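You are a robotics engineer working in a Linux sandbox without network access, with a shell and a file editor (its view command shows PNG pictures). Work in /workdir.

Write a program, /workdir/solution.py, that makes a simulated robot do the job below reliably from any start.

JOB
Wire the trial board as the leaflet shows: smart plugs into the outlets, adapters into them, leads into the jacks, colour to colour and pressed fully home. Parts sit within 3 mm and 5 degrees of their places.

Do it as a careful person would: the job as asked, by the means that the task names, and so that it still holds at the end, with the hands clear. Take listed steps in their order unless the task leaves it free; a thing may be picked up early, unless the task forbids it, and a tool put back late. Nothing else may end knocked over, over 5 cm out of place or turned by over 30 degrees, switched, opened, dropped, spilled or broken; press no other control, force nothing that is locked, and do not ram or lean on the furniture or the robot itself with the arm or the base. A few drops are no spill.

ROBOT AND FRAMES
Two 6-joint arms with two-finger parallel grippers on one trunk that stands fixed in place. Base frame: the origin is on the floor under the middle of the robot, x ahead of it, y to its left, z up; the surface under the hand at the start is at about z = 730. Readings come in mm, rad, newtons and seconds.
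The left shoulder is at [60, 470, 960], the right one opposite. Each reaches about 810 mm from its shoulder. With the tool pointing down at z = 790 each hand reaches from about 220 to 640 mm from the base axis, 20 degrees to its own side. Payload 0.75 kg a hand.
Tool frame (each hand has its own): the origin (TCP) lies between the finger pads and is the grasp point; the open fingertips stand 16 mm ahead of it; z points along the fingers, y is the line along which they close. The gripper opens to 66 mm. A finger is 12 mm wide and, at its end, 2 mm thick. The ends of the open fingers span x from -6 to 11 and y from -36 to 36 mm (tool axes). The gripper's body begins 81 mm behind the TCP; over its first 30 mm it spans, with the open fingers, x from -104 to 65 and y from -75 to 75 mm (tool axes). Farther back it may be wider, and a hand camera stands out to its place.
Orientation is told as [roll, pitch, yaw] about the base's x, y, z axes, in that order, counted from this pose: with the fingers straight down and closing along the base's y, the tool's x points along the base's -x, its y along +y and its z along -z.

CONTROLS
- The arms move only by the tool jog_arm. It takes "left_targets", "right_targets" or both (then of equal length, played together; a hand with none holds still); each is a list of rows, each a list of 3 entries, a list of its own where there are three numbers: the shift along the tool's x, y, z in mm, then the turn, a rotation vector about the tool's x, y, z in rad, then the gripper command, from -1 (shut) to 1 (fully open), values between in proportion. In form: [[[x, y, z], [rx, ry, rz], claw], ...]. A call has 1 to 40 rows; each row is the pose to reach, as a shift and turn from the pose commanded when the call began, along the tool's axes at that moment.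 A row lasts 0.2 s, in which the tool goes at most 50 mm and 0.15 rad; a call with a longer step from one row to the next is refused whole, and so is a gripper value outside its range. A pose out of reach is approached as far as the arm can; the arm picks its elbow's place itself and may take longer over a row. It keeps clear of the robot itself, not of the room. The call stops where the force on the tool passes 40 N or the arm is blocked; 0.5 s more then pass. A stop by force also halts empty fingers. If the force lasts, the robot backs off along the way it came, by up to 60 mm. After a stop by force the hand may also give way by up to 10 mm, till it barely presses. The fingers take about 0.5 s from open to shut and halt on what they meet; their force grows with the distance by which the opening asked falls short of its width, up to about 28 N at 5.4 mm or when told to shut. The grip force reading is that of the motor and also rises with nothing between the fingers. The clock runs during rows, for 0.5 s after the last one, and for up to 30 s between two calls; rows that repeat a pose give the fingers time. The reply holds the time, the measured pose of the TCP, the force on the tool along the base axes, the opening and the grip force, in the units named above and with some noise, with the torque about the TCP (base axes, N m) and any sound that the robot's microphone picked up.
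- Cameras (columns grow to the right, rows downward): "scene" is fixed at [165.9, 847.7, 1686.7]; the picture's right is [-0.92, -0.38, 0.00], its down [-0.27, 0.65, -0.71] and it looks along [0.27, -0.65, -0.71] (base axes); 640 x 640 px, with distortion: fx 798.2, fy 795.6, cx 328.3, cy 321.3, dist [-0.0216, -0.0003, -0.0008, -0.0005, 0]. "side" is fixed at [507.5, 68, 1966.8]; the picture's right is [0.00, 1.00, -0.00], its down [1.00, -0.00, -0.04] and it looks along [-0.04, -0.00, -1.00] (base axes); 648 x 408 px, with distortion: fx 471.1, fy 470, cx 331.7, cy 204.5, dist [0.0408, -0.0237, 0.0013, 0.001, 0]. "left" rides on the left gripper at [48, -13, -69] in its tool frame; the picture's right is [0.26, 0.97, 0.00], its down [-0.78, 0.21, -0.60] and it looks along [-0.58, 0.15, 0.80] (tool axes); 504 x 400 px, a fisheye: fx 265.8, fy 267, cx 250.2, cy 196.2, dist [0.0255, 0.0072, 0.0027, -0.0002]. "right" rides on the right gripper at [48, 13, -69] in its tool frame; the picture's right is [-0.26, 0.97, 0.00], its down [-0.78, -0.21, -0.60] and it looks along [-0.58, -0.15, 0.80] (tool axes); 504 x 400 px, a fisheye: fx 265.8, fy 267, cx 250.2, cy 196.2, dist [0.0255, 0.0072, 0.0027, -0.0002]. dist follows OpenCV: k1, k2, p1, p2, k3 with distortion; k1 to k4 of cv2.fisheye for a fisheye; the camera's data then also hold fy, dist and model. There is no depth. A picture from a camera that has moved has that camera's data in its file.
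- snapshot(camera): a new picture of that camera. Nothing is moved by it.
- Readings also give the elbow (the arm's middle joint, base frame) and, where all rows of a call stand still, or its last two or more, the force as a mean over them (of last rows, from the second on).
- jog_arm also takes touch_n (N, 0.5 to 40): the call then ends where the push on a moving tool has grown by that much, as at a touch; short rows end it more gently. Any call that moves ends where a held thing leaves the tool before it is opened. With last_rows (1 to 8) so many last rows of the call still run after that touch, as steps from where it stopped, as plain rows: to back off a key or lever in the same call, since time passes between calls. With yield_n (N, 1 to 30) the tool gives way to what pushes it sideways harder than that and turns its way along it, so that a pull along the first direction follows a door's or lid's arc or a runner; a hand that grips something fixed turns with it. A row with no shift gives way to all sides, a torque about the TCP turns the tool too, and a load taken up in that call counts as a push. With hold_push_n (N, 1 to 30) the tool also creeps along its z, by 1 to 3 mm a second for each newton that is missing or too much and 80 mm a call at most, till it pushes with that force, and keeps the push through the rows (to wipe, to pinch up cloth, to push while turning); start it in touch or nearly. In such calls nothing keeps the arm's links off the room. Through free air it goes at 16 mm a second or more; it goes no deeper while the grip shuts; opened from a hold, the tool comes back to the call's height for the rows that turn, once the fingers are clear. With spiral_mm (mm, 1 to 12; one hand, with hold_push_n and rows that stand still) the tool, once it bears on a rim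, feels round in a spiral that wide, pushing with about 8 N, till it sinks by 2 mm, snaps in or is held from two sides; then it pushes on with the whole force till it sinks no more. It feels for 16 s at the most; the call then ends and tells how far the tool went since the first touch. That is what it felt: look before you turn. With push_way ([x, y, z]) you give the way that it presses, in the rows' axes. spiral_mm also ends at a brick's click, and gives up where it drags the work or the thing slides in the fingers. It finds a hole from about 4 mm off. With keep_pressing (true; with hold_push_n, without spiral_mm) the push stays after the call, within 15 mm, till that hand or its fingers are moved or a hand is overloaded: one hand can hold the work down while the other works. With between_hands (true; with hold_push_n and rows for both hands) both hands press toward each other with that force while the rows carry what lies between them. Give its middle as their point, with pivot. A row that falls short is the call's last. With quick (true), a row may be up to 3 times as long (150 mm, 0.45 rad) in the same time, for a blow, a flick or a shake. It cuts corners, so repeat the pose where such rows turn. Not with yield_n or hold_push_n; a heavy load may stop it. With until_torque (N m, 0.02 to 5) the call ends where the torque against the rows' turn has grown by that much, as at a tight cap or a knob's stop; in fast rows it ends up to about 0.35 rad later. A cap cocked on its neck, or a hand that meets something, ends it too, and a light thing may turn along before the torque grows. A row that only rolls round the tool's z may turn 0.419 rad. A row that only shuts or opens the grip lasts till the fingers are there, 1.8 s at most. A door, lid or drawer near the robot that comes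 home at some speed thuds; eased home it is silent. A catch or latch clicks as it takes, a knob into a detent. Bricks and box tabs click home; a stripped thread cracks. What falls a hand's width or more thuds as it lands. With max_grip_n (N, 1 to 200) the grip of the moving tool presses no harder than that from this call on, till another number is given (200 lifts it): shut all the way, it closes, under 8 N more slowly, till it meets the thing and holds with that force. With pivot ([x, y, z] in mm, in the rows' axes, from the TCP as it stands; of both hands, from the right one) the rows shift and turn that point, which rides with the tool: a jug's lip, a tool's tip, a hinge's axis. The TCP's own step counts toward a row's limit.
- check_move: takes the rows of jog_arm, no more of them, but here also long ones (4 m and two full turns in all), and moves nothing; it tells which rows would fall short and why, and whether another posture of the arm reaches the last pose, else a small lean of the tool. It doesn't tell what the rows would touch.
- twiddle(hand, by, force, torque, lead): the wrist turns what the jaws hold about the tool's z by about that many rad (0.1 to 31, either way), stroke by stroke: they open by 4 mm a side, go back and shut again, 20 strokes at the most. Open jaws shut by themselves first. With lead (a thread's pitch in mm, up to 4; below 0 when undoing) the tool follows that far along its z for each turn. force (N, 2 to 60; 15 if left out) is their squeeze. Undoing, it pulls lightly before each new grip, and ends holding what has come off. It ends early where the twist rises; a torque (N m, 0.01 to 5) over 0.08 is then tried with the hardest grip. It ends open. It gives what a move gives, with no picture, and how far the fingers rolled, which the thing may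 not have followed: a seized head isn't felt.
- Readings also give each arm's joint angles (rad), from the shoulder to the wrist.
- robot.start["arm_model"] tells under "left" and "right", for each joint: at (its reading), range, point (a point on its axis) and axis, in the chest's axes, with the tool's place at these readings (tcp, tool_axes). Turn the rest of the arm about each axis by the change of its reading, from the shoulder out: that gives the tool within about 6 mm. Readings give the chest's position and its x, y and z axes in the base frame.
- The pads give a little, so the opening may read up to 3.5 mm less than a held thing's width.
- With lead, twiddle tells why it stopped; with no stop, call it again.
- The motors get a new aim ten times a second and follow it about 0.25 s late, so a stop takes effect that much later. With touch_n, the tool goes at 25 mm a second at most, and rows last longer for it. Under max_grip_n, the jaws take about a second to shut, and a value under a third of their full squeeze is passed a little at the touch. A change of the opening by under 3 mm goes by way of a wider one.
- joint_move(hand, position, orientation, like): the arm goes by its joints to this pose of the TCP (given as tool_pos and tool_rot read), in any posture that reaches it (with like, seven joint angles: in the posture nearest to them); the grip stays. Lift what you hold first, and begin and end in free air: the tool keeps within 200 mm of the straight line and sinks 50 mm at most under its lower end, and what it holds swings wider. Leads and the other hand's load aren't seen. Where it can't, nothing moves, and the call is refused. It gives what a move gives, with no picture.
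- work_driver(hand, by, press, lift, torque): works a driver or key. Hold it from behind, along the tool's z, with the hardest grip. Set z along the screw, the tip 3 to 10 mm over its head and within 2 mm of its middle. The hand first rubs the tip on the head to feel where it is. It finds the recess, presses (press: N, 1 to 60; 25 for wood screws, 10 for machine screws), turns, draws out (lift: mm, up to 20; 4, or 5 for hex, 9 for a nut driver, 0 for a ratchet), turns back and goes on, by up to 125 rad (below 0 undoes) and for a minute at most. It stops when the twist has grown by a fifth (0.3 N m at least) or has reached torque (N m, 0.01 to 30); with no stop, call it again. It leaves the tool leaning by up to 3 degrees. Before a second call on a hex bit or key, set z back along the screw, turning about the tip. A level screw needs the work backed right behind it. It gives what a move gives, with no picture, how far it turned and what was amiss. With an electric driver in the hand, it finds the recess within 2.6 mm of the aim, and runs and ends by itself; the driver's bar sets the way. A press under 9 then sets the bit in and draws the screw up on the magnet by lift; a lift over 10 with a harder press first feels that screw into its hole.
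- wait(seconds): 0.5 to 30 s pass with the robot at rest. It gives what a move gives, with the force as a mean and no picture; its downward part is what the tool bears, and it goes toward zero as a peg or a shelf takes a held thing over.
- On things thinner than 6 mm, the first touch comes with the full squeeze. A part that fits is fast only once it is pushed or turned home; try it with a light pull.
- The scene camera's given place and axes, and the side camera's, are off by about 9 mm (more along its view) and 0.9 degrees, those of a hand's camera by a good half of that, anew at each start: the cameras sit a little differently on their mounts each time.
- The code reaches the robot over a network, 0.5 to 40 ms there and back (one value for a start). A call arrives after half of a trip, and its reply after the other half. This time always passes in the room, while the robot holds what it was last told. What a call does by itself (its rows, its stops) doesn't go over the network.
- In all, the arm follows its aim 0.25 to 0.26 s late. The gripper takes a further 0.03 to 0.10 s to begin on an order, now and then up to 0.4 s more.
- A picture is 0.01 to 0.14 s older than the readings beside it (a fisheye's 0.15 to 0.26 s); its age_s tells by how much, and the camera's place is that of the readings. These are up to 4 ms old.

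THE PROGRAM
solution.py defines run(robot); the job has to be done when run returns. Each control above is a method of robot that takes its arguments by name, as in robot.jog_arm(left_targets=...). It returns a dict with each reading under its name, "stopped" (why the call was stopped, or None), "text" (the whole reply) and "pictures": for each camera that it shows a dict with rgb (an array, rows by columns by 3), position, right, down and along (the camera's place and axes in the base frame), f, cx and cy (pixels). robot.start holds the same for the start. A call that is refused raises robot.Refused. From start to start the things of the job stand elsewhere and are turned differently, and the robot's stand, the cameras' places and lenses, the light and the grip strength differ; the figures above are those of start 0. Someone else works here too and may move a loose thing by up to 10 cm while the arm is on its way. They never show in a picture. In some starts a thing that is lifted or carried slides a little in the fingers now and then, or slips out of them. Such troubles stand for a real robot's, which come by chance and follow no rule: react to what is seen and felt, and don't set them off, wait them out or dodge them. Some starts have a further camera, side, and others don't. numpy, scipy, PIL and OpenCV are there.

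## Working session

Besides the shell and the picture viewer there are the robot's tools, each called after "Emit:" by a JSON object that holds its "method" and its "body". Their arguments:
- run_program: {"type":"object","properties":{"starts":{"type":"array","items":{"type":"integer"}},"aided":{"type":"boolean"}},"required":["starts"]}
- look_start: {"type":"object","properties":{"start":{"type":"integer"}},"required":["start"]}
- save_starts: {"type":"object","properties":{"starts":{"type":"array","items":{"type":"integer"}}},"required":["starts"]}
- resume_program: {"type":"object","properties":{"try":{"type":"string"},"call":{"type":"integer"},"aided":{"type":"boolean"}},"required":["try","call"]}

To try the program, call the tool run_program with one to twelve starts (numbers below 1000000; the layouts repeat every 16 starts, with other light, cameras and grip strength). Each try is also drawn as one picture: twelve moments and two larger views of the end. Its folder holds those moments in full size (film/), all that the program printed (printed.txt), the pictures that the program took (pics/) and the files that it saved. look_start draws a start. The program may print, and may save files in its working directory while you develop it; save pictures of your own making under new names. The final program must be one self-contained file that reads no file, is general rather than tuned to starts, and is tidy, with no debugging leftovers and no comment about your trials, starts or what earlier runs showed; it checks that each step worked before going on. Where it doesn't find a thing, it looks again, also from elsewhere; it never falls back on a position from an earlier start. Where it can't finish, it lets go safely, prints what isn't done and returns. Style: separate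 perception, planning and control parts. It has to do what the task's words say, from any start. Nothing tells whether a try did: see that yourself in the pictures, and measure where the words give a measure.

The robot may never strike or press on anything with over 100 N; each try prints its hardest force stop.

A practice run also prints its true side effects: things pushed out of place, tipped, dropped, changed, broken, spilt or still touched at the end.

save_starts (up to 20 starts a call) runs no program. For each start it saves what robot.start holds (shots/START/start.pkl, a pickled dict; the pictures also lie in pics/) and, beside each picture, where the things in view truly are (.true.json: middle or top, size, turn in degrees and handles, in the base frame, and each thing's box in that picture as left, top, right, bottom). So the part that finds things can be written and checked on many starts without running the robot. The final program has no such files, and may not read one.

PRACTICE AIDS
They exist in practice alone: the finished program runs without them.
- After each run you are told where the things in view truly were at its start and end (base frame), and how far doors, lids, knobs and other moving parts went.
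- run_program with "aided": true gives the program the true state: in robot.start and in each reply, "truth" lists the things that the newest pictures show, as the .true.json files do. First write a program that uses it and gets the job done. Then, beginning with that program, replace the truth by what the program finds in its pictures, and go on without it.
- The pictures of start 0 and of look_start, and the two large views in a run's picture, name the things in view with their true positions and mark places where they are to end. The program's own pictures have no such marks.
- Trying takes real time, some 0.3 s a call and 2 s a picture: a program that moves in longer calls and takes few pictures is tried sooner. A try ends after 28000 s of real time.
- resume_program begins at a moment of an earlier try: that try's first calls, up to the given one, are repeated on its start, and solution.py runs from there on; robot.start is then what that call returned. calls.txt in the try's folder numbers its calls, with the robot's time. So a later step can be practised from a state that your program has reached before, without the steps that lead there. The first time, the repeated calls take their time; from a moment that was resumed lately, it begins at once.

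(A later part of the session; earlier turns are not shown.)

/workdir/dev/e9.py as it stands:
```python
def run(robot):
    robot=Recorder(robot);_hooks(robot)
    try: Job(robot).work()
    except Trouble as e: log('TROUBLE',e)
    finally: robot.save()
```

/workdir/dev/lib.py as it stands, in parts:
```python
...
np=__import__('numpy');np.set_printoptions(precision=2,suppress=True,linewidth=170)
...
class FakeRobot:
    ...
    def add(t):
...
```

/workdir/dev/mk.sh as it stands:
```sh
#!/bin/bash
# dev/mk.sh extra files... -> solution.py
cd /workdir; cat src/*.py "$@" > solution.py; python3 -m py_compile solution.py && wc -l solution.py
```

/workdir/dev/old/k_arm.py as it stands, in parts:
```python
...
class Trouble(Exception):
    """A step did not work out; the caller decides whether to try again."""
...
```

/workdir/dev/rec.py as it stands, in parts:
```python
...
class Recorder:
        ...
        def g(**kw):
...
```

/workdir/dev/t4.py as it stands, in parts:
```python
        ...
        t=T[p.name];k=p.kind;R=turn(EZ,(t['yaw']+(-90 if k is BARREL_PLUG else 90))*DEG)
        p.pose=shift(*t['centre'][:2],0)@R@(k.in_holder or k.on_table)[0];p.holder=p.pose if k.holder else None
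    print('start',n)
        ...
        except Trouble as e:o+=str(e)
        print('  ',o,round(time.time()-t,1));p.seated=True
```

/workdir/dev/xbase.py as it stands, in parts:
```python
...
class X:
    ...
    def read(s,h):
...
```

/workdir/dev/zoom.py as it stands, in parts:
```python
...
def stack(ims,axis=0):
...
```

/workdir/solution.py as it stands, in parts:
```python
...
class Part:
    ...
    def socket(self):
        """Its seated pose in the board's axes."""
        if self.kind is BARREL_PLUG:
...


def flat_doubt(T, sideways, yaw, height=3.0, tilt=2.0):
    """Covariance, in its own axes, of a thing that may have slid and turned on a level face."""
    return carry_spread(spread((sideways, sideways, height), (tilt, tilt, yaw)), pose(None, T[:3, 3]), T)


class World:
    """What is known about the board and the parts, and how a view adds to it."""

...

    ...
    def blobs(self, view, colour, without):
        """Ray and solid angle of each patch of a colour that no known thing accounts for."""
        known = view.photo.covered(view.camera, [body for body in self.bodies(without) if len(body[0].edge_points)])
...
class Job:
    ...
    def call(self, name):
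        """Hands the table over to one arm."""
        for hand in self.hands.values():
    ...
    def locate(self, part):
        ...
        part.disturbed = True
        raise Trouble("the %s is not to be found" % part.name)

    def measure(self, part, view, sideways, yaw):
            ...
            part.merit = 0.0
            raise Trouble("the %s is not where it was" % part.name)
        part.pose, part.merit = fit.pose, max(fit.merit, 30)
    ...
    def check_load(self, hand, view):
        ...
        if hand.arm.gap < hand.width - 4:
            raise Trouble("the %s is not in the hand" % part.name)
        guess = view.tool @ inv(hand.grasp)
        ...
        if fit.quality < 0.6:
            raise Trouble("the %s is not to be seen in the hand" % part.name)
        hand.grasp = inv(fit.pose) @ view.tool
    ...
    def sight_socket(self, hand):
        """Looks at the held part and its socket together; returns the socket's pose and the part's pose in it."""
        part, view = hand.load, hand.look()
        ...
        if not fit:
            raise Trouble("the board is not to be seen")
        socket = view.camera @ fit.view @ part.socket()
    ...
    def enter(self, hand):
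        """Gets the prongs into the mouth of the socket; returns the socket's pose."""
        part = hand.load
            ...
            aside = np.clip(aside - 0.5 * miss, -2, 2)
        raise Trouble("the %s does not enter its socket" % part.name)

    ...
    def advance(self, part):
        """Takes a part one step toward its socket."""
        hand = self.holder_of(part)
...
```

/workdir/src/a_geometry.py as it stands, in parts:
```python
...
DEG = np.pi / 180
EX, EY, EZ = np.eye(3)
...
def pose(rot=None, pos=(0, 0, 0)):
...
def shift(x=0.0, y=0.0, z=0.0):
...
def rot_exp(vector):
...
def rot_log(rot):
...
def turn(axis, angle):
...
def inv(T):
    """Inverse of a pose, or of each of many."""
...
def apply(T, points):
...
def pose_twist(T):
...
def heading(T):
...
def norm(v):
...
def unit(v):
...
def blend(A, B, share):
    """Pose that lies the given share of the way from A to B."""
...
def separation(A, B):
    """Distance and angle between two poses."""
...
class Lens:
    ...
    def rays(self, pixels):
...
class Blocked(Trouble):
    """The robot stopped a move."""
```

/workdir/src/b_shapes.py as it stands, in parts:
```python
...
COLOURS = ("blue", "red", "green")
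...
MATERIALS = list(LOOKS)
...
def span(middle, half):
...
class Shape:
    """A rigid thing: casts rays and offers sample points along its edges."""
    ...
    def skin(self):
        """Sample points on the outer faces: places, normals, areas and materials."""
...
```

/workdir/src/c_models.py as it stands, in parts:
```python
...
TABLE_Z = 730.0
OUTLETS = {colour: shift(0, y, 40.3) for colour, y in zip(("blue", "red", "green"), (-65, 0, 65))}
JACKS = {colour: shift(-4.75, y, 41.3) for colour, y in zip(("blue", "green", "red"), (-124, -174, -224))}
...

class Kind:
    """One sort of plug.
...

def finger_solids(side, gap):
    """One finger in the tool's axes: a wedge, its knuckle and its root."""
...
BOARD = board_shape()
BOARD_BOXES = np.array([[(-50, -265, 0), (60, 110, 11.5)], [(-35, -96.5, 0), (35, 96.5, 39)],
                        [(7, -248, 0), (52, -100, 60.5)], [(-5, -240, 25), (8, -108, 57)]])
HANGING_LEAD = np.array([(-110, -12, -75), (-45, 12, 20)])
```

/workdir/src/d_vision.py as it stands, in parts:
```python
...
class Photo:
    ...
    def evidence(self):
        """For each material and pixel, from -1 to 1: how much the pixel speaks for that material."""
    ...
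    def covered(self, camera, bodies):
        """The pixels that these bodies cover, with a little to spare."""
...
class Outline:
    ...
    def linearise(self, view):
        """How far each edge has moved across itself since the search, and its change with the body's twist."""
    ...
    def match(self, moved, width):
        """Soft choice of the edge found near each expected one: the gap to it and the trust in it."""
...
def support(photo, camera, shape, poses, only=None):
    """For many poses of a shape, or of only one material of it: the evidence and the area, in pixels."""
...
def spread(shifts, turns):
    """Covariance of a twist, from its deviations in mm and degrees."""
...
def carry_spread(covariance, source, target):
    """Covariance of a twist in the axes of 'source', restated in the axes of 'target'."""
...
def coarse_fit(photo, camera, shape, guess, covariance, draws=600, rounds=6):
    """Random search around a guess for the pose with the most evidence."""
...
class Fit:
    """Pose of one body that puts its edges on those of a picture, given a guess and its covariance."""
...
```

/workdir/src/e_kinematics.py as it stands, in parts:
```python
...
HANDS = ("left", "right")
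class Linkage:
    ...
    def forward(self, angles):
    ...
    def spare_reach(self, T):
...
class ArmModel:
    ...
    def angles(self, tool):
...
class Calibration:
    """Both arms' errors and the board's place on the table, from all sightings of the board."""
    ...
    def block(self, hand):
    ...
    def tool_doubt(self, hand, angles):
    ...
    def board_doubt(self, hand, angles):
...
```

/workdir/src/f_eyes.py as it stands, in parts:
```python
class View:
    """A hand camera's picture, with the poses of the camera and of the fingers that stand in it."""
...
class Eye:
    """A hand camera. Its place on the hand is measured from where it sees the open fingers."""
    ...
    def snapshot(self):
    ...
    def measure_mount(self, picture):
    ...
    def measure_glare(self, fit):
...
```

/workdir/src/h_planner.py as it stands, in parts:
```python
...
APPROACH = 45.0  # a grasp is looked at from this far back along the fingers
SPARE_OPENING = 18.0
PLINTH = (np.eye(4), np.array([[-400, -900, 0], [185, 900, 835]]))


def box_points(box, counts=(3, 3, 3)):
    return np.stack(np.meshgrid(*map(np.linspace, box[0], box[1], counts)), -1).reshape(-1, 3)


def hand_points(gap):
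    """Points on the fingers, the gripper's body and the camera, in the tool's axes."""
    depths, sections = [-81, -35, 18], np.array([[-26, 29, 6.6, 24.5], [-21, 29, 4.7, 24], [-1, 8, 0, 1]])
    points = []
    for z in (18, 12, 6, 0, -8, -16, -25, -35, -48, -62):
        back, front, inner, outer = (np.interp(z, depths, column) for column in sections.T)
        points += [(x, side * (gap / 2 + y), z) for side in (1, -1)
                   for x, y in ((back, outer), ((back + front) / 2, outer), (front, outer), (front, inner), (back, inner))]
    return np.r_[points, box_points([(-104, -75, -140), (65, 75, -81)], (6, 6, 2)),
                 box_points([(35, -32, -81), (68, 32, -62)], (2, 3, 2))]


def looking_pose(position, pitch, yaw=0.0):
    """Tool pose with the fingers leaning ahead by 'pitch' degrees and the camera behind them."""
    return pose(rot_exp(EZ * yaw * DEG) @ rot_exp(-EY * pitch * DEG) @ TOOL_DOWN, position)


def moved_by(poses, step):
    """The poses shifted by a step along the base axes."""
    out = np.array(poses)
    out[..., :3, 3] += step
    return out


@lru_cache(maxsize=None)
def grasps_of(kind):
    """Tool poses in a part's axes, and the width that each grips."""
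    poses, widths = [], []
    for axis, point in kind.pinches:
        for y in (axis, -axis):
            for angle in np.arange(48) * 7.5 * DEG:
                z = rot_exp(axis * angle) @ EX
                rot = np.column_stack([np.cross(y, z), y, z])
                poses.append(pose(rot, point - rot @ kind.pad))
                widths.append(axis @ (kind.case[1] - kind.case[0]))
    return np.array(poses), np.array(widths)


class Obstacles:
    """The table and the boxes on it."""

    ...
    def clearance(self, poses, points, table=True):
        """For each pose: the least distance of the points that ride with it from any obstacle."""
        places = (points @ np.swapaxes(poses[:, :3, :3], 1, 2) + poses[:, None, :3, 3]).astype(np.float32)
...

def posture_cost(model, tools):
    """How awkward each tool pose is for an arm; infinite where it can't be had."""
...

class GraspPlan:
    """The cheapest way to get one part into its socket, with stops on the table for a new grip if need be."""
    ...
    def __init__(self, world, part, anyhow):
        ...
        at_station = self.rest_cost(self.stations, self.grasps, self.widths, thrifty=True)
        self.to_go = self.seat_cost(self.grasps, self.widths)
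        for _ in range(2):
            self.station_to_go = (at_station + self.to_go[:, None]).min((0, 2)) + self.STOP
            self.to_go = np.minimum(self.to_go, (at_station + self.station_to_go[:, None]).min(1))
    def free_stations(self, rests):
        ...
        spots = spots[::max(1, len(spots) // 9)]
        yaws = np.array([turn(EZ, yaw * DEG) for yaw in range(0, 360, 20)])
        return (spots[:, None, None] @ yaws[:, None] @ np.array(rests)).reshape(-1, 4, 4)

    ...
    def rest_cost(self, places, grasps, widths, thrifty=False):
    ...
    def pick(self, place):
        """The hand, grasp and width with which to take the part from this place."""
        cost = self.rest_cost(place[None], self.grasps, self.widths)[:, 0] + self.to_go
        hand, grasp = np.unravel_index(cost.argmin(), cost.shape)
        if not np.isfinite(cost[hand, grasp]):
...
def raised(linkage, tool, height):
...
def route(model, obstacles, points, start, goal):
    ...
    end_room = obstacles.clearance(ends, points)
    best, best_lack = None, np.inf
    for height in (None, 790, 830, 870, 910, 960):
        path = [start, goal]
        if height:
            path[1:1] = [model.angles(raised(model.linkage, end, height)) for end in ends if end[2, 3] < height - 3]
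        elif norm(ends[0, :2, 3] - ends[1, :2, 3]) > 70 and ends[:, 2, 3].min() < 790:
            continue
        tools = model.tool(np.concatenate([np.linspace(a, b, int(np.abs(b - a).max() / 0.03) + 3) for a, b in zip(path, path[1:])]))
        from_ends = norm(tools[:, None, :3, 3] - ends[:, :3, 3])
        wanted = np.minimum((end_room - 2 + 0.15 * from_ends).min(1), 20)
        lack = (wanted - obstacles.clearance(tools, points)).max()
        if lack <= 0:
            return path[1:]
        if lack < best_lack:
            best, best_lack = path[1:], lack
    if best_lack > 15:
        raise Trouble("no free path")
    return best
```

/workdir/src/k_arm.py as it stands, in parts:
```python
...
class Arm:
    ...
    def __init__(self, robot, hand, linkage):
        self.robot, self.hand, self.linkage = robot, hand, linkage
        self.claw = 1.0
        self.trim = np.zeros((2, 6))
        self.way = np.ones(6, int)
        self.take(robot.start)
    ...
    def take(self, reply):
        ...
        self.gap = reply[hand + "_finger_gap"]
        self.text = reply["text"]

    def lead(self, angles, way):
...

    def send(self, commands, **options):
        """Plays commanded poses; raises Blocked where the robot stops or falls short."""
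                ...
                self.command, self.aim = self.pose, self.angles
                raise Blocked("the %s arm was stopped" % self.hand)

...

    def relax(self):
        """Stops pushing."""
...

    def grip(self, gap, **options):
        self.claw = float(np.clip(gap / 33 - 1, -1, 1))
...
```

View /workdir/v/a.png

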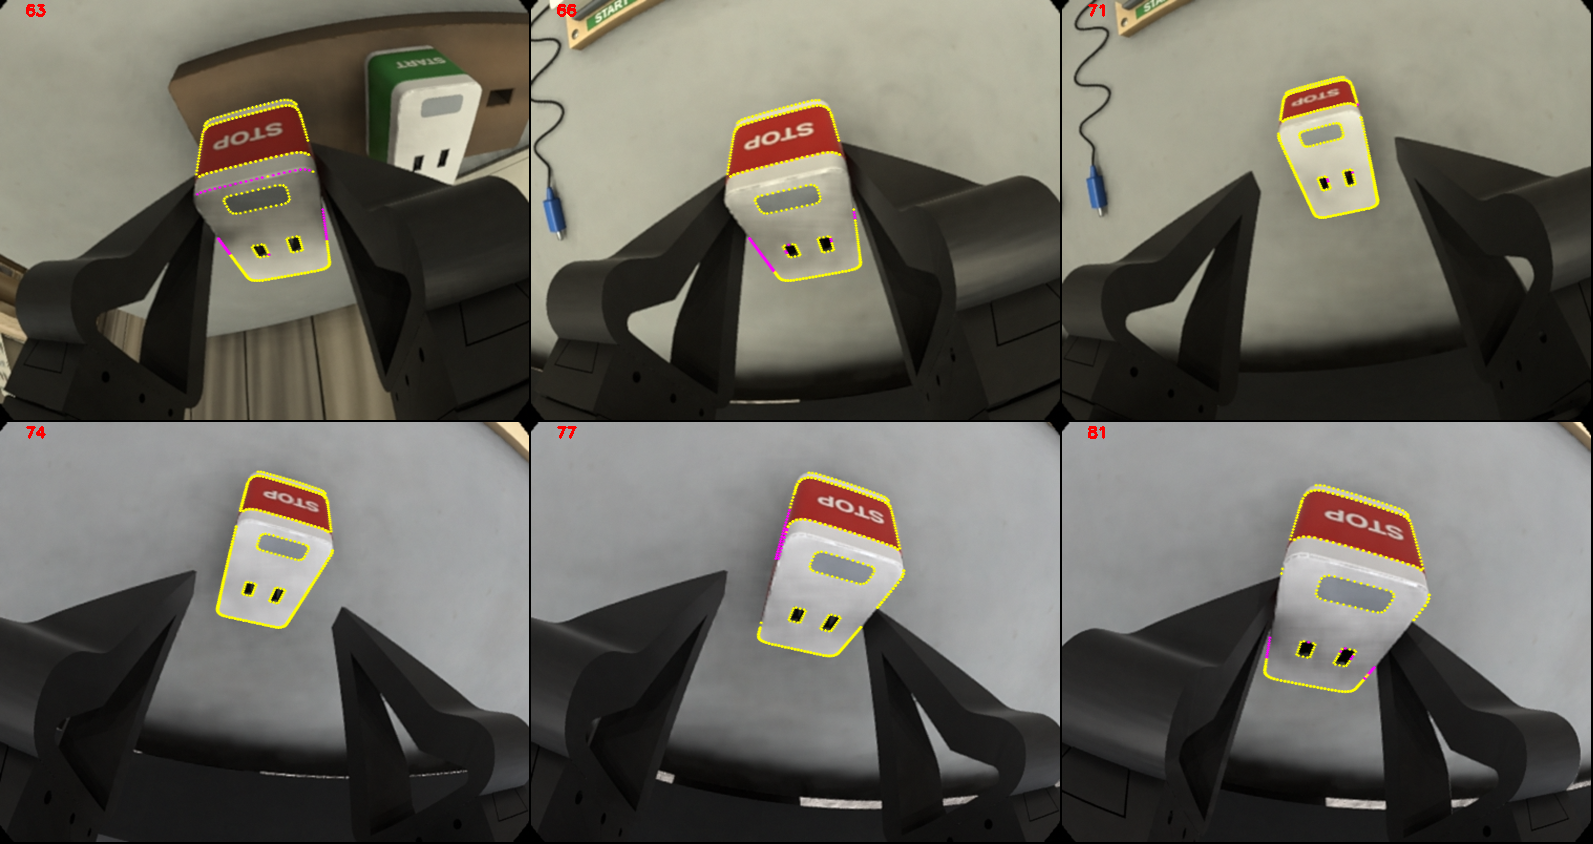

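```bash
cd /workdir && cat > src/g_world.py <<'E'
# =============================================================================
# Perception: the things on the table
# =============================================================================

class Part:
    """One plug: where it was last seen, how well, and how far it has got."""

    def __init__(self, kind, colour):
        self.kind, self.colour = kind, colour
        self.name = "%s %s" % (colour, kind.name)
        self.shape = kind.shapes[colour]
        self.pose = None
        self.merit = 0.0
        self.holder = None
        self.held = self.plugged = self.snapped = self.seated = False
        self.lie = np.eye(4)

    @property
    def sure(self):
        return self.merit >= (12 if self.kind is BARREL_PLUG else 22)

    @property
    def standing(self):
        return self.holder is not None and separation(self.holder, self.pose)[0] < 5

    def socket(self):
        """Its seated pose in the board's axes."""
        if self.kind is BARREL_PLUG:
            return JACKS[self.colour]
        return OUTLETS[self.colour] @ shift(z=SMART_PLUG.case[1, 2] if self.kind is ADAPTER else 0)


def flat_doubt(T, sideways, yaw, height=3.0, tilt=2.0):
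    """Covariance, in its own axes, of a thing that may have slid and turned on a level face."""
    return carry_spread(spread((sideways, sideways, height), (tilt, tilt, yaw)), pose(None, T[:3, 3]), T)


class Obstacles:
    """The table and the boxes on it."""

    def __init__(self, world, without=None, leads=False):
        boxes = [(np.eye(4), PLINTH)] + [(world.board, box) for box in BOARD_BOXES]
        for part in world.parts:
            place = world.place_of(part)
            if part.holder is not None:
                boxes.append((part.holder, np.array([part.kind.holder.low, part.kind.holder.high])))
            if part is not without and place is not None:
                boxes.append((place, part.kind.bulk))
                if leads and part.plugged and part.kind is ADAPTER:
                    boxes.append((place, HANGING_LEAD))
        self.boxes = [(inv(T @ shift(*box.mean(0))), (box[1] - box[0]) / 2) for T, box in boxes]

    def clearance(self, poses, points, table=True):
        """For each pose: the least distance of the points that ride with it from any obstacle."""
        places = (points @ np.swapaxes(poses[:, :3, :3], 1, 2) + poses[:, None, :3, 3]).astype(np.float32)
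        least = places[..., 2].min(1) - TABLE_Z if table else np.full(len(poses), np.inf)
        for T, half in self.boxes:
            beyond = np.abs(places @ T[:3, :3].T.astype(np.float32) + T[:3, 3].astype(np.float32)) - half.astype(np.float32)
            least = np.minimum(least, np.maximum(np.maximum(beyond[..., 0], beyond[..., 1]), beyond[..., 2]).min(1))
        return least

    def lower(self, poses, points, way):
        """The poses moved along a way till their points bear on something."""
        poses = poses.copy()
        for _ in range(10):
            poses[:, :3, 3] += (self.clearance(poses, points)[:, None] + 1) * way
        return poses


class World:
    """What is known about the board and the parts, and how a view adds to it."""

    WORKSPACE = np.array([[190, -680], [880, 680]])

    def __init__(self, start):
        self.calibration = Calibration(start)
        self.parts = [Part(kind, colour) for kind in KINDS for colour in COLOURS]

    @property
    def board(self):
        return self.calibration.board

    def part(self, kind, colour):
        return self.parts[3 * KINDS.index(kind) + COLOURS.index(colour)]

    def place_of(self, part):
        return None if part.held else self.board @ part.socket() @ part.lie if part.plugged else part.pose

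    def bodies(self, without=(), board=True):
        """Shapes and poses of all that is known to be where it was seen."""
        bodies = [(BOARD, self.board)] if board and self.board is not None else []
        bodies += [(p.shape, self.place_of(p)) for p in self.parts if p not in without and p.merit and not p.held]
        return bodies + [(p.kind.holder, p.holder) for p in self.parts if p.holder is not None and p.merit]

    # ---- things whose place is roughly known ------------------------------------

    def guess_board(self, view):
        grid = np.array([shift(x, y, TABLE_Z) @ turn(EZ, yaw * DEG) for x in range(380, 661, 20)
                         for y in range(-160, 221, 25) for yaw in range(-30, 31, 10)])
        return grid[support(view.photo, view.camera, BOARD, grid)[0].argmax()]

    def sight_board(self, view, extra=(), strained=False):
        """Fits the board in a view and, unless the arm is under strain, refines the calibration with it."""
        if self.board is None:
            guess = self.guess_board(view)
            doubt = flat_doubt(guess, 15, 5) + carry_spread(self.calibration.tool_doubt(view.hand, view.angles), view.tool, guess)
        else:
            guess, doubt = self.board, 2 * self.calibration.board_doubt(view.hand, view.angles)
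            doubt = doubt + strained * carry_spread(spread(2.5, 1), view.tool, guess)
        if support(view.photo, view.camera, BOARD, guess[None])[1][0] < 2500:
            return None
        bodies = [(BOARD, guess), view.fingers, *extra] + self.bodies(board=False)
        fit = Fit(view.photo, view.camera, bodies, 0, doubt) if np.trace(doubt[:3, :3]) < 60 else None
        if not fit or fit.quality < 0.85:
            start = coarse_fit(view.photo, view.camera, BOARD, guess, doubt)
            wider = Fit(view.photo, view.camera, bodies, 0, doubt, start)
            fit = wider if not fit or wider.quality > fit.quality else fit
        if fit.quality < 0.65 or fit.count < 40 or fit.surprise > 40:
            return None
        if not strained:
            self.calibration.add(view.hand, view.angles, view.mount @ fit.view,
                                 np.linalg.inv(fit.information + np.linalg.inv(spread(30, 10))))
            view.place()
        return fit

    def fit_part(self, view, part, guess, doubt, coarse=False, standing=False, reaches=(9, 4, 3)):
        """Fits a part's edges; the fit's support tells whether the colour is right, its merit how telling it is."""
        start = coarse_fit(view.photo, view.camera, part.shape, guess, doubt, 300, 5) if coarse else guess
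        others = [view.fingers] + self.bodies([part]) + ([(part.kind.holder, start)] if standing else [])
        fit = Fit(view.photo, view.camera, [(part.shape, guess)] + others, 0, doubt, start, reaches)
        score, size = support(view.photo, view.camera, part.shape, fit.pose[None], part.colour)
        slack = 10 + 0.15 * support(view.photo, view.camera, part.shape, fit.pose[None])[1][0]
        fit.support = (score[0] + 0.4 * slack) / (size[0] + slack)
        fit.merit = fit.count * (fit.quality - 0.5) * np.clip(fit.support / 0.3, 0, 1)
        return fit

    def refit(self, view, part, guess, doubt, standing=False):
        """Fits a part near a guess, looking farther and farther; None where it isn't there."""
        best = self.fit_part(view, part, guess, doubt, False, standing)
        for scale, enough in ((1, 0.88), (6, 0.72)):
            if best.quality < enough:
                best = max(best, self.fit_part(view, part, guess, scale * doubt, True, standing), key=lambda fit: fit.merit)
        return best if best.quality > 0.62 and best.support > 0 and best.count > 12 else None

    def measure(self, view, part, sideways, yaw):
        """Brings the pose of a lying part up to date."""
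        standing = part.standing
        fit = self.refit(view, part, part.pose, flat_doubt(part.pose, sideways, yaw, 4, 2), standing)
        if not fit:
            part.merit = 0.0
            raise Trouble("the %s is not where it was" % part.name)
        part.pose, part.merit = fit.pose, max(fit.merit, 30)
        if standing:
            part.holder = fit.pose

    def measure_grasp(self, view, part, grasp):
        """The tool's pose in the axes of the part that it holds."""
        guess = view.tool @ inv(grasp)
        fit = self.refit(view, part, guess, carry_spread(spread((3, 1, 3), (1.5, 5, 1.5)), view.tool @ shift(*part.kind.pad), guess))
        if not fit:
            raise Trouble("the %s is not to be seen in the hand" % part.name)
        return inv(fit.pose) @ view.tool

    def measure_socket(self, view, part, extra=(), strained=False):
        fit = self.sight_board(view, extra, strained)
        if not fit:
            raise Trouble("the board is not to be seen")
        return view.camera @ fit.view @ part.socket()

    def measure_lie(self, view, part):
        """Brings the pose of a plugged part in its socket up to date."""
        socket = self.measure_socket(view, part)
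        fit = self.refit(view, part, socket @ part.lie, spread(1 + 2 * np.abs(part.kind.way), 1.5))
        if fit:
            part.pose, part.lie = fit.pose, inv(socket) @ fit.pose
        if not fit or not part.kind.entered(part.lie):
            part.plugged = part.snapped = part.seated = False
            part.merit = 0.0
            raise Trouble("the %s is not in its socket" % part.name)

    # ---- things whose place is unknown ------------------------------------------

    def blobs(self, view, colour, without):
        """Ray and solid angle of each patch of a colour that no known thing accounts for."""
        known = view.photo.covered(view.camera, [body for body in self.bodies(without) if len(body[0].edge_points)])
        mask = ((view.photo.evidence()[MATERIALS.index(colour)] > 0.2) & ~known).astype(np.uint8)
        count, labels = cv2.connectedComponents(cv2.dilate(mask, np.ones((7, 7))))
        found = []
        for label in range(1, count):
            pixels = np.argwhere((labels == label) & (mask > 0))[:, ::-1]
            if len(pixels) >= 20:
                ray = view.camera[:3, :3] @ view.photo.lens.rays(pixels.mean(0))
                if ray[2] < -0.3:
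                    found.append((ray, len(pixels) / view.photo.lens.focal[0] ** 2))
        return found

    def guesses(self, view, part, poses, ray, size, fallen):
        """Moves the poses so that the part's colour comes on a patch; returns the likely ones, best first."""
        points, normals, areas, materials = part.shape.skin()
        own = materials == MATERIALS.index(part.colour)
        shown = np.maximum(-(ray @ poses[:, :3, :3]) @ normals[own].T, 0) * areas[own] + 1e-6
        offset = (poses[:, :3, :3] @ (shown @ points[own] / shown.sum(1)[:, None])[..., None])[..., 0]
        height = np.full(len(poses), TABLE_Z + 130) if fallen else offset[:, 2] + poses[:, 2, 3]
        poses = poses.copy()
        poses[:, :3, 3] = view.camera[:3, 3] + ((height - view.camera[2, 3]) / ray[2])[:, None] * ray - offset
        if fallen:
            poses = Obstacles(self, part).lower(poses, part.kind.outline, ray)
        share = size * norm(poses[:, :3, 3] + offset - view.camera[:3, 3]) ** 2 / shown.sum(1)
        inside = ((poses[:, :2, 3] > self.WORKSPACE[0]) & (poses[:, :2, 3] < self.WORKSPACE[1])).all(1)
        poses = poses[inside & (share > 0.25) & (share < 2.5)]
        score = support(view.photo, view.camera, part.shape, poses)[0] if len(poses) else np.zeros(0)
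        return poses[np.argsort(-score)[:(score > 0).sum()]]

    def explain(self, view, part, ray, size, anyhow):
        """Fits of a part to a patch, each with whether it stands in its holder."""
        kind = part.kind
        families = [(kind.usual_poses, False, 3)]
        if anyhow:
            families += [(kind.lying_poses, True, 7), (kind.leaning_poses, True, 5)]
        finds = []
        for poses, fallen, count in families:
            tried, standing = [], bool(kind.holder) and not fallen
            for guess in self.guesses(view, part, poses, ray, size, fallen)[:300]:
                if len(tried) < count and all(separation(guess, other)[1] > 40 * DEG for other in tried):
                    tried.append(guess)
                    doubt = flat_doubt(guess, 6, 10, 4, 10 if poses is kind.leaning_poses else 2)
                    finds.append((self.fit_part(view, part, guess, doubt, True, standing, (5, 3, 3)), part, standing))
            if any(fit.quality > 0.9 and fit.merit > 12 for fit, _, _ in finds):
                break
        return finds

    def search(self, view, parts, anyhow=None):
        """Looks all over a view for these parts and keeps the best finds; one of them may lie anyhow."""
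        for colour in COLOURS:
            wanted = [part for part in parts if part.colour == colour]
            for ray, size in self.blobs(view, colour, parts) if wanted else []:
                finds = [find for part in wanted for find in self.explain(view, part, ray, size, part is anyhow)]
                if finds:
                    fit, part, standing = max(finds, key=lambda find: find[0].merit)
                    if fit.quality > 0.68 and fit.support > 0.15 and fit.merit > max(part.merit, 4):
                        part.pose, part.merit = part.kind.righted(fit.pose), fit.merit
                        part.holder = fit.pose if standing else part.holder


E
python3 - <<'E'
p='/workdir/src/c_models.py';s=open(p).read()
a=s.index("class Kind");b=s.index("def finger_solids")
s=s[:a]+'''def box_points(box, counts=(3, 3, 3)):
    return np.stack(np.meshgrid(*map(np.linspace, box[0], box[1], counts)), -1).reshape(-1, 3)


def headed(poses, degrees):
    """Each of the poses turned about the upright by each of the angles."""
    return np.array([turn(EZ, angle * DEG) @ T for T in poses for angle in degrees])


class Kind:
    """One sort of plug.

    case: its box without prongs; way, prong: direction and length of the push into its socket;
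    forces: the pushes (N) with which it is pressed home, one after the other;
    downs: the directions, in its own axes, that point down when it lies on the table, the usual ones first;
    pinches: closing axes, each with the point that comes to 'pad' in the tool's axes;
    holder: the block that it stands in.
    """

    def __init__(self, name, solids, case, way, prong, forces, downs, pinches, pad, holder=None):
        self.name, self.way, self.prong, self.forces, self.pinches = name, way, prong, forces, pinches
        self.shapes = {colour: Shape(solids(colour), 1.5) for colour in COLOURS}
        self.pad = np.array(pad, float)
        self.case = np.array(case, float).T
        self.middle = self.case.mean(0)
        self.bulk = np.array([self.shapes["red"].low, self.shapes["red"].high])
        self.outline = np.r_[box_points(self.case), [prong * way]]
        self.holder = holder and Shape([block(*holder, (-21, 0), "brown", rims=(), sides=False)])
        self.on_table = [self.resting(unit(np.array(down, float))) for down in downs]
        self.lying_poses = headed(self.on_table, range(0, 360, 15))
        self.leaning_poses = headed([self.resting(down) for down in unit(box_points([[-1] * 3, [1] * 3], (4, 4, 4)))], range(0, 360, 20))
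        self.usual_poses = headed([shift(-self.middle[0], 0, TABLE_Z + 21)], range(-60, 61, 12)) if holder else self.lying_poses

    def resting(self, down):
        """Pose on the table with the case's middle over the base frame's origin."""
        axis = np.cross(down, -EZ) if abs(down[2]) < 0.999 else EY
        T = turn(unit(axis), np.arccos(-down[2])) @ shift(*-self.middle)
        return shift(z=TABLE_Z - apply(T, self.shapes["red"].corners)[:, 2].min()) @ T

    def righted(self, T):
        """Of the poses that look like this one, the most upright."""
        quarters = range(4 if self.way[0] else 1)
        return max((T @ turn(EX, quarter * 90 * DEG) for quarter in quarters), key=lambda T: T[2, 2])

    def tip(self, lie):
        """For a pose in the socket's axes: the offset of the prongs' tip across the mouth, and its distance from it."""
        point = apply(lie, self.prong * self.way)
        return point - (point @ self.way) * self.way, -point @ self.way

    def entered(self, lie):
        miss, distance = self.tip(lie)
        return distance < -2 and norm(miss) < 5

    def gap(self, lie):
        """How far it is from being home."""
        return -lie[:3, 3] @ self.way


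SMART_PLUG = Kind("smart plug", smart_plug_solids, ((-36, 26), (-18, 18), (0, 36)), -EZ, 16, (12, 19, 25, 28, 28, 31),
                  [(16, 0, -22), (-16, 0, -32), EY, -EY, EZ, EX, -EX],
                  [(EY, (0, 0, 18)), (EY, (-20, 0, 20)), (EZ, (-17, 0, 18))], (3, 0, 8), (span(0, 45), span(0, 35)))
ADAPTER = Kind("adapter", adapter_solids, ((-35.7, 20), (-15.5, 15.5), (0, 32)), -EZ, 16, (12, 19, 25, 28, 28, 31),
               [(16, 0, -16.5), (-16, 0, -31.5), EY, -EY, EZ, EX],
               [(EY, (0, 0, 16)), (EY, (-12, 0, 18)), (EY, (-24, 0, 20)), (EZ, (-17, 0, 16))],
               (3, 0, 8), (span(0, 30), span(0, 42)))
BARREL_PLUG = Kind("barrel plug", barrel_plug_solids, ((-27.3, 0), (-6.5, 6.5), (-6.5, 6.5)), EX, 9.7, (4, 8, 12, 16, 19, 22),
                   [-EZ], [(EY, (-15, 0, 0.5))], (3, 0, 12.5))
KINDS = (SMART_PLUG, ADAPTER, BARREL_PLUG)


'''+s[b:]
s=s.replace("HANGING_LEAD = np.array([(-110, -12, -75), (-45, 12, 20)])\n","HANGING_LEAD = np.array([(-110, -12, -75), (-45, 12, 20)])\nPLINTH = np.array([(-400, -900, 0), (185, 900, 835)])\n")
s=s.replace("OUTLETS = {colour: shift(0, y, 40.3)","OUTLETS = {colour: shift(0, y, 40.0)")
open(p,'w').write(s)

p='/workdir/src/h_planner.py';s=open(p).read()
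a=s.index("PLINTH =");b=s.index("def hand_points")
s=s[:a]+"\n\n"+s[b:]
a=s.index("class Obstacles");b=s.index("def posture_cost")
s=s[:a]+s[b:]
s=s.replace('''class GraspPlan:''','''def viewpoints(world, point):
    """Hands and tool poses from which to look at a point: the easiest first, each from another side."""
    tools = np.array([looking_pose(point, pitch, yaw) @ shift(z=-115) for pitch in (-15, 5, 20, 35, 50) for yaw in range(-90, 91, 30)])
    tools = tools[Obstacles(world, leads=True).clearance(tools, hand_points(66)) > 12]
    costs = [posture_cost(world.calibration.arms[hand], tools) for hand in HANDS]
    chosen = []
    for hand, index in zip(*np.unravel_index(np.argsort(costs, None), np.shape(costs))):
        if np.isfinite(costs[hand][index]) and all(separation(tools[index], tool)[1] > 50 * DEG for _, tool in chosen):
            chosen.append((HANDS[hand], tools[index]))
    return chosen[:3]


class GraspPlan:''')
s=s.replace('''        self.to_go = self.seat_cost(self.grasps, self.widths)
''','''        self.to_go = self.at_seat = self.seat_cost(self.grasps, self.widths)
        detour = 0.5 * (1 - self.stations[:, 0, 0])
''')
s=s.replace(".min((0, 2)) + self.STOP",".min((0, 2)) + self.STOP + detour")
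s=s.replace('''        yaws = np.array([turn(EZ, yaw * DEG) for yaw in range(0, 360, 20)])
        return (spots[:, None, None] @ yaws[:, None] @ np.array(rests)).reshape(-1, 4, 4)''','''        return (spots[:, None] @ headed(rests, range(0, 360, 20))).reshape(-1, 4, 4)''')
s=s.replace('''        cost = self.rest_cost(place[None], self.grasps, self.widths)[:, 0] + self.to_go
''','''        cost = self.at_seat if self.part.plugged else self.rest_cost(place[None], self.grasps, self.widths)[:, 0] + self.to_go
''')
a=s.index("    best, best_lack = None")
s=s[:a]+'''    best, best_lack = None, np.inf
    for height in (None, 790, 815, 840, 865, 890, 920, 960):
        path = [start, goal]
        if height:
            path[1:1] = [model.angles(raised(model.linkage, end, height)) for end in ends if end[2, 3] < height - 3]
        if norm(ends[0, :2, 3] - ends[1, :2, 3]) > 70 and max(height or 0, ends[:, 2, 3].min()) < 790:
            continue
        tools = model.tool(np.concatenate([np.linspace(a, b, int(np.abs(b - a).max() / 0.03) + 3) for a, b in zip(path, path[1:])]))
        from_ends = norm(tools[:, None, :2, 3] - ends[:, :2, 3])
        wanted = np.minimum((end_room - 3 + 0.2 * from_ends).min(1), 20)
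        lack = (wanted - obstacles.clearance(tools, points)).max()
        if lack <= 0:
            return path[1:]
        if lack < best_lack - 2:
            best, best_lack = path[1:], lack
    if best_lack > 15:
        raise Trouble("no free path")
    return best


'''
open(p,'w').write(s)

p='/workdir/src/k_arm.py';s=open(p).read()
s=s.replace('''        self.claw = 1.0
''','''        self.claw = 1.0
        self.snaps = 0
''')
s=s.replace('''        self.text = reply["text"]
''','''        self.snaps += any("heard" in line and ("snap" in line or "click" in line) for line in reply["text"].splitlines())
''')
s=s.replace('''raise Blocked("the %s arm was stopped" % self.hand)''','''raise Blocked(reply["stopped"] or "the %s arm fell short" % self.hand)''')
a=s.index("    def relax");b=s.index("    def grip")
s=s[:a]+'''    def open_to(self, gap):
        """Sets the opening for the moves to come."""
        self.claw = float(np.clip(gap / 33 - 1, -1, 1))

    def grip(self, gap):
        self.open_to(gap)
        self.send([self.command] * 3)


'''
s=s.replace("def send(self, commands, **options)","def send(self, commands)").replace(", **options)",")")
open(p,'w').write(s)
E
cat > src/l_hand.py <<'E'
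class Hand:
    """An arm with its camera and its load, moved by true poses of the tool."""

    def __init__(self, robot, name, world):
        self.name, self.world = name, world
        self.side = 1 if name == "left" else -1
        self.model = world.calibration.arms[name]
        self.arm = Arm(robot, name, self.model.linkage)
        self.eye = Eye(robot, name, self.model)
        self.load = None
        self.grasp = np.eye(4)
        self.width = 0.0

    @property
    def tool(self):
        return self.model.tool(self.arm.angles)

    @property
    def gripping(self):
        return abs(self.arm.gap - self.width) < 4.5

    def look(self):
        return self.eye.look(self.arm.gap)

    def angles_for(self, tool):
        if self.model.linkage.spare_reach(tool) < 1.5:
            raise Trouble("a pose is out of the %s arm's reach" % self.name)
        return self.model.angles(tool)

    def travel(self, tool, pace=35.0):
        """Goes to a pose by a path that keeps clear of all that is known."""
        points = hand_points(max(self.arm.gap, 33 * (self.arm.claw + 1)))
        if self.load:
            points = np.r_[points, apply(inv(self.grasp), self.load.kind.outline)]
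        path = [self.angles_for(tool)]
        if self.world.board is not None:
            path = route(self.model, Obstacles(self.world, leads=True), points, self.arm.aim, path[0])
        self.arm.move(path, pace)

    def glide(self, tool, pace=8.0):
        """Goes to a pose on a straight line."""
        start = self.model.tool(self.arm.aim)
        count = int(separation(start, tool)[0] / 20) + 1
        self.arm.move([self.angles_for(blend(start, tool, (i + 1) / count)) for i in range(count)], pace)

    def slide(self, step, pace=8.0):
        """Goes on from its aim by a step along the base axes."""
        self.glide(moved_by(self.model.tool(self.arm.aim), step), pace)

    def home_in(self, before, tool, within, tries):
        self.arm.home_in(self.angles_for(before), self.angles_for(tool), within, tries)

    def press(self, tool, force):
        self.arm.aim = self.angles_for(tool)
        self.arm.press(force)

    def take(self, part, width):
        self.arm.grip(0)
        self.load, self.grasp, self.width, part.held = part, inv(part.pose) @ self.tool, width, True

    def let_go(self):
        """Opens the fingers and draws them back."""
        part, self.load = self.load, None
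        part.pose, part.held = self.tool @ inv(self.grasp), False
        self.arm.grip(max(self.width, self.arm.gap) + SPARE_OPENING)
        self.glide(self.model.tool(self.arm.aim) @ shift(z=-APPROACH))

    def park(self):
        parked = looking_pose((330, 430 * self.side, 970), 0)
        if separation(self.tool, parked)[0] > 30:
            self.travel(parked, 42.0)


E
cat > src/m_job.py <<'E'
# =============================================================================
# The job
# =============================================================================

class Job:
    # Where a hand looks from: x, y toward its own side, z, pitch, yaw toward its own side.
    BOARD_VIEWS = ((390, 110, 930, 0, 0), (430, 90, 870, 25, -15))
    TABLE_VIEWS = ((340, 300, 920, 5, 0), (480, 320, 900, 20, 0), (340, 170, 920, 0, -20), (400, 430, 900, 10, 25),
                   (560, 230, 920, 25, -10), (330, 60, 900, -20, 0), (330, 330, 900, -25, 0), (560, 450, 920, 25, 10))
    ORDER = ([(SMART_PLUG, colour) for colour in COLOURS] + [(ADAPTER, colour) for colour in COLOURS]
             + [(BARREL_PLUG, colour) for colour in ("blue", "green", "red")])
    FLUSH = 0.7  # a gap (mm) that no more pressing is spent on
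    SEATED = 2.0

    def __init__(self, robot):
        self.world = World(robot.start)
        self.hands = {name: Hand(robot, name, self.world) for name in HANDS}
        self.plans = {}
        self.check_views = {}

    def call(self, name):
        """Hands the table over to one arm."""
        for hand in self.hands.values():
            if hand.name != name:
                hand.park()
        return self.hands[name]

    # ---- finding ----------------------------------------------------------------

    def look_from(self, name, tool):
        hand = self.call(name)
        hand.arm.open_to(66)
        hand.travel(tool, 42.0)
        picture = hand.eye.snapshot()
        if hand.eye.mount_count < 200 and hand.arm.gap > 64.5:
            hand.eye.measure_mount(picture)
        view = View(hand.eye, picture, hand.arm.gap)
        fit = self.world.sight_board(view)
        if fit:
            hand.eye.measure_glare(fit)
        return view

    def lookouts(self, name, places):
        side = self.hands[name].side
        return [(name, looking_pose((x, y * side, z), pitch, yaw * side)) for x, y, z, pitch, yaw in places]

    def survey(self):
        world = self.world
        for hand in self.hands.values():
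            hand.arm.rebase()
        for name, kinds in (("left", (ADAPTER, BARREL_PLUG)), ("right", (SMART_PLUG,))):
            for lookout in self.lookouts(name, self.BOARD_VIEWS):
                self.look_from(*lookout)
            for lookout in self.lookouts(name, self.TABLE_VIEWS):
                unsure = [p for p in world.parts if p.kind in kinds and not p.sure]
                if not unsure:
                    break
                world.search(self.look_from(*lookout), unsure)

    def locate(self, part):
        """Searches for a part and its fellows: round its last place, then all over the table."""
        world = self.world
        fellows = [p for p in world.parts if p.kind is part.kind and not p.plugged]
        last = apply(part.pose, part.kind.middle) if part.pose is not None else np.array([400.0, 0, 0])
        last[2] = TABLE_Z + 20
        for fellow in fellows:
            fellow.merit = 0.0

        def search(lookouts, done):
            for lookout in lookouts:
                if not done():
                    world.search(self.look_from(*lookout), fellows, part)

        search(viewpoints(world, last), lambda: part.sure)
        for name in HANDS if last[1] > 0 else HANDS[::-1]:
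            search(self.lookouts(name, self.BOARD_VIEWS[:1] + self.TABLE_VIEWS), lambda: part.merit)
        if not part.merit:
            raise Trouble("the %s is not to be found" % part.name)
        search(viewpoints(world, apply(part.pose, part.kind.middle)), lambda: part.sure)
        self.plans.clear()

    # ---- taking and leaving -----------------------------------------------------

    def pick(self, part, name, grasp, width):
        hand = self.call(name)
        hand.arm.open_to(width + SPARE_OPENING)
        back = shift(z=-APPROACH)
        hand.travel(self.world.place_of(part) @ grasp @ back)
        part.pose = self.world.place_of(part)
        self.world.measure(hand.look(), part, 8, 5)
        hand.home_in(part.pose @ grasp @ back, part.pose @ grasp @ shift(z=-25), 2.0, 2)
        self.world.measure(hand.look(), part, 3, 2)
        hand.glide(part.pose @ grasp, 5)
        hand.take(part, width)
        if not hand.gripping:
            hand.let_go()
            raise Trouble("the fingers did not close on the %s" % part.name)
        if not part.plugged:
            hand.slide(28 * EZ, 5)
        self.check_load(hand)

    def check_load(self, hand):
        """Measures how the part lies in the fingers; returns the view."""
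        if not hand.gripping:
            raise Trouble("the %s is not in the hand" % hand.load.name)
        view = hand.look()
        hand.grasp = self.world.measure_grasp(view, hand.load, hand.grasp)
        return view

    def set_down(self, hand, station):
        part = hand.load
        hand.glide(station @ hand.grasp, 4)
        hand.let_go()
        part.pose = station

    def put_down(self, hand, station):
        part = hand.load
        hand.travel(moved_by(station, 25 * EZ) @ hand.grasp)
        self.check_load(hand)
        self.set_down(hand, station)
        self.world.measure(hand.look(), part, 4, 5)

    # ---- plugging in ------------------------------------------------------------

    def sight_socket(self, hand, strained=False):
        """Looks at the held part and its socket together; returns the socket's pose and the part's pose in it."""
        part, view = hand.load, self.check_load(hand)
        socket = self.world.measure_socket(view, part, [(part.shape, view.tool @ inv(hand.grasp))], strained)
        return socket, inv(socket) @ view.tool @ inv(hand.grasp)

    def enter(self, hand):
        """Gets the prongs into the mouth of the socket; returns the socket's pose."""
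        part, kind = hand.load, hand.load.kind
        aside = np.zeros(3)

        def before(socket, distance):
            return socket @ shift(*(aside - (kind.prong + distance) * kind.way)) @ hand.grasp

        hand.travel(before(self.world.board @ part.socket(), 18))
        socket, _ = self.sight_socket(hand)
        for attempt in range(5):
            for distance in (4, 2.5, 2.5, 2.5)[attempt > 0:]:
                hand.home_in(before(socket, 18), before(socket, distance), 0.8, 3)
                socket, lie = self.sight_socket(hand)
                miss, distance = kind.tip(lie)
                if norm(miss - aside) < 0.7 and distance < 5:
                    break
            hand.slide((distance + 5.5) * socket[:3, :3] @ kind.way, 2)
            _, lie = self.sight_socket(hand, True)
            if kind.entered(lie):
                part.plugged, part.lie = True, lie
                return socket
            aside = np.clip(aside - 0.5 * kind.tip(lie)[0], -2, 2)
        raise Trouble("the %s does not enter its socket" % part.name)

    def press_home(self, hand, socket):
        """Pushes harder and harder, righting the part as it leans, till it has snapped in and lies flush."""
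        part, kind = hand.load, hand.load.kind
        way, lean, snaps = socket[:3, :3] @ kind.way, np.zeros(3), hand.arm.snaps
        try:
            hand.glide(socket @ hand.grasp, 2)
            for force in kind.forces:
                hand.press(socket @ pose(rot_exp(lean)) @ hand.grasp, force * way)
                part.lie = self.sight_socket(hand, True)[1]
                if hand.arm.snaps > snaps and kind.gap(part.lie) < self.FLUSH:
                    break
                lean = np.clip(lean - 0.7 * rot_log(part.lie[:3, :3]), -3 * DEG, 3 * DEG)
            hand.press(socket @ part.lie @ hand.grasp, 0 * way)
        finally:
            part.snapped |= hand.arm.snaps > snaps

    def check_seat(self, hand, part):
        self.world.measure_lie(hand.look(), part)
        part.seated = part.kind.gap(part.lie) < self.SEATED and norm(rot_log(part.lie[:3, :3])) < 4.5 * DEG
        self.check_views[part] = hand.name, hand.tool

    def insert(self, hand):
        part = hand.load
        socket = self.sight_socket(hand)[0] if part.plugged else self.enter(hand)
        self.press_home(hand, socket)
        hand.let_go()
        self.check_seat(hand, part)

    # ---- the whole --------------------------------------------------------------

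    def plan(self, part, choose):
        """Asks the plain plan for a choice and, where that has none, the one that may turn the part any way."""
        for anyhow in (False, True):
            if (part, anyhow) not in self.plans:
                self.plans[part, anyhow] = GraspPlan(self.world, part, anyhow)
            try:
                return choose(self.plans[part, anyhow])
            except Trouble:
                if anyhow:
                    raise

    def holder_of(self, part):
        return next((hand for hand in self.hands.values() if hand.load is part), None)

    def advance(self, part):
        """Takes a part one step toward its socket."""
        hand = self.holder_of(part)
        if hand:
            station = None if part.plugged else self.plan(part, lambda plan: plan.next_stop(hand.name, hand.grasp, hand.width))
            self.insert(hand) if station is None else self.put_down(hand, station)
        else:
            if not part.merit:
                self.locate(part)
            self.pick(part, *self.plan(part, lambda plan: plan.pick(self.world.place_of(part))))

    def recover(self, part, trouble):
        """Brings the hands into a known state after a step has gone wrong."""
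        hand = self.holder_of(part)
        if hand and part.plugged:
            hand.press(hand.tool, np.zeros(3))
            hand.let_go()
            self.check_seat(hand, part)
        elif hand:
            hand.arm.grip(0)
            if hand.gripping:
                hand.glide(raised(hand.model.linkage, hand.tool, hand.tool[2, 3] + 20))
            else:
                hand.let_go()
                part.merit = 0.0
        elif isinstance(trouble, Blocked):
            part.merit = part.merit if part.plugged else 0.0
            for hand in self.hands.values():
                if hand.tool[2, 3] < 880:
                    hand.glide(hand.tool @ shift(z=-30))

    def install(self, part):
        presses = 0
        for _ in range(24):
            try:
                self.advance(part)
            except Trouble as trouble:
                print(trouble)
                try:
                    self.recover(part, trouble)
                except Trouble as further:
                    print(further)
            if part.plugged and not part.held:
                presses += 1
                if part.seated and (part.snapped or presses > 2):
                    return
        raise Trouble("the %s could not be plugged in" % part.name)

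    def work(self):
        self.survey()
        for kind, colour in self.ORDER:
            self.install(self.world.part(kind, colour))
            if kind is ADAPTER:
                self.world.part(BARREL_PLUG, colour).merit = 0.0
        for hand in self.hands.values():
            hand.park()


E
cat > dev/hooks.py <<'E'
import sys
_print=print
def shape_name(sh):
    for i,k in enumerate(KINDS):
        if sh is k.holder: return (i,'holder')
        for c in COLOURS:
            if sh is k.shapes[c]: return (i,c)
    return 'board'
def _hooks(robot):
    np.set_printoptions(precision=1,suppress=True,linewidth=200)
    LOG=open('dbg.txt','w')
    def log(*a): _print(len([e for e in robot.log if e['name']!='note']),*a,file=LOG,flush=True)
    globals()['log']=log;globals()['print']=lambda *a:(log('PRINT',*a),_print(*a) if 'Done' in str(a) or 'done' in str(a) else 0)
    def dots(f):
        o=f.outline
        if len(o)<8: return np.zeros((0,3))
        m=o.linearise(f.view)[0];return np.c_[o.origin+m[:,None]*o.normal,o.match(m,2.)[1]].astype(np.float32)
    def note(s,view,part,f):
        robot.note(fit=part.name,dots=dots(f),view=f.view,q=f.quality,mount=view.mount,glare=view.photo.glare,held=part.held,camera=view.camera,tool=view.tool,holder=part.holder,others=[(shape_name(b[0]),b[1]) for b in s.bodies([part])])
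    def wrap(cls,name):
        def deco(g):
            f=getattr(cls,name);setattr(cls,name,lambda *a,**k:g(f,*a,**k))
        return deco
    fits=[]
    @wrap(World,'fit_part')
    def _(f,s,view,part,*a,**k): r=f(s,view,part,*a,**k);fits.append((part,r));return r
    @wrap(World,'refit')
    def _(f,s,view,part,guess,*a,**k):
        fits.clear();r=f(s,view,part,guess,*a,**k);b=r or max((x[1] for x in fits),key=lambda x:x.merit);note(s,view,part,b);t=pose_twist(inv(guess)@b.pose)
        log(f"  fit{'' if r else ' FAILED'} {part.name} q{b.quality:.2f} n{b.count:.0f} sup{b.support:.2f} x{len(fits)} d",t[:3],t[3:]/DEG);return r
    @wrap(World,'search')
    def _(f,s,view,parts,*a):
        fits.clear();t=_time.process_time();f(s,view,parts,*a);o=''
        for p in parts:
            F=[x[1] for x in fits if x[0] is p]
            if F: b=max(F,key=lambda x:x.merit);note(s,view,p,b);o+=f" {p.name[:7]} q{b.quality:.2f} m{b.merit:.0f}{'+' if b.merit==p.merit else ''}"
        log('  search',o,f'{_time.process_time()-t:.0f}s')
    @wrap(World,'sight_board')
    def _(f,s,view,*a,**k):
        r=f(s,view,*a,**k)
        if r: robot.note(fit='board',dots=dots(r),view=r.view,q=r.quality)
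        log('  board',r and f'q{r.quality:.2f} n{r.count:.0f} s{r.surprise:.0f}');return r
    @wrap(Job,'sight_socket')
    def _(f,s,hand,*a):
        S,lie=f(s,hand,*a);k=hand.load.kind;m,d=k.tip(lie);log('  tip',m[np.abs(k.way)<.5],f'd {d:.1f} rot',rot_log(lie[:3,:3])/DEG,'F',hand.arm.force,'snaps',hand.arm.snaps);return S,lie
    @wrap(Job,'check_seat')
    def _(f,s,hand,p):
        f(s,hand,p);log('SEAT',p.name,p.lie[:3,3],rot_log(p.lie[:3,:3])/DEG,'seated' if p.seated else 'NOT SEATED','snapped' if p.snapped else 'NO SNAP')
    def traced(cls,name,show):
        @wrap(cls,name)
        def _(f,s,*a,**k): log(name.upper(),show(s,*a));return f(s,*a,**k)
    traced(Job,'pick',lambda s,p,n,g,w:f"{p.name} {n} at {p.pose[:3,3]} y{heading(p.pose)/DEG:.0f} up{p.pose[2,:3]} g{g[:3,3]} pitch {np.arctan2(g[0,2],-g[2,2])/DEG:.0f}{'' if g[1,1]>.9 else '*'}")
    traced(Job,'put_down',lambda s,h,st:f"{st[:3,3]} y{heading(st)/DEG:.0f} up{st[2,:3]} gap {h.arm.gap}")
    traced(Job,'locate',lambda s,p:p.name);traced(Job,'insert',lambda s,h:f"{h.load.name} {h.name} gap {h.arm.gap}")
    @wrap(Arm,'press')
    def _(f,s,F): log('  press',f"{norm(F):.0f}");f(s,F)
    @wrap(Arm,'home_in')
    def _(f,s,b,g,*a,**k):
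        n=len(robot.log);f(s,b,g,*a,**k);log('  home',len(robot.log)-n,s.pose[:3,3]-s.linkage.forward(g)[:3,3],round(separation(s.pose,s.linkage.forward(g))[1]/DEG,1),'trim',s.trim[s.way,np.arange(6)]*1e3)
E
cat > dev/brief.sh <<'E'
#!/bin/bash
# key lines of a dbg.txt (V=1: also tips and presses)
if [ -n "$V" ]; then X='^$'; else X='  tip\|  press\|  search'; fi
grep -v ' board q0.[789]\| board q1' $1/dbg.txt | grep -v 'fit [a-z].*q\(0.[89]\|1.0\)' | grep -v '  home ' | grep -v 'board None' | grep -v "$X" | sed 's/  */ /g;s/\[ /[/g;s/ \]/]/g;s/ smart plug/S/;s/ adapter/A/;s/ barrel plug/B/'
E
sed -i 's/(k.in_holder or k.on_table)\[0\]/(shift(-k.middle[0],0,751) if k.holder else k.on_table[0])/; s/p.seated=True/p.plugged=True/' dev/t4.py
dev/mk.sh dev/rec.py dev/hooks.py dev/e9.py && python3 dev/t4.py 3 7 1
```

```text
1923 solution.py
Still running in the background as job /tmp/bash_jobs.1000/12d622503c99 (pid 3341).
```

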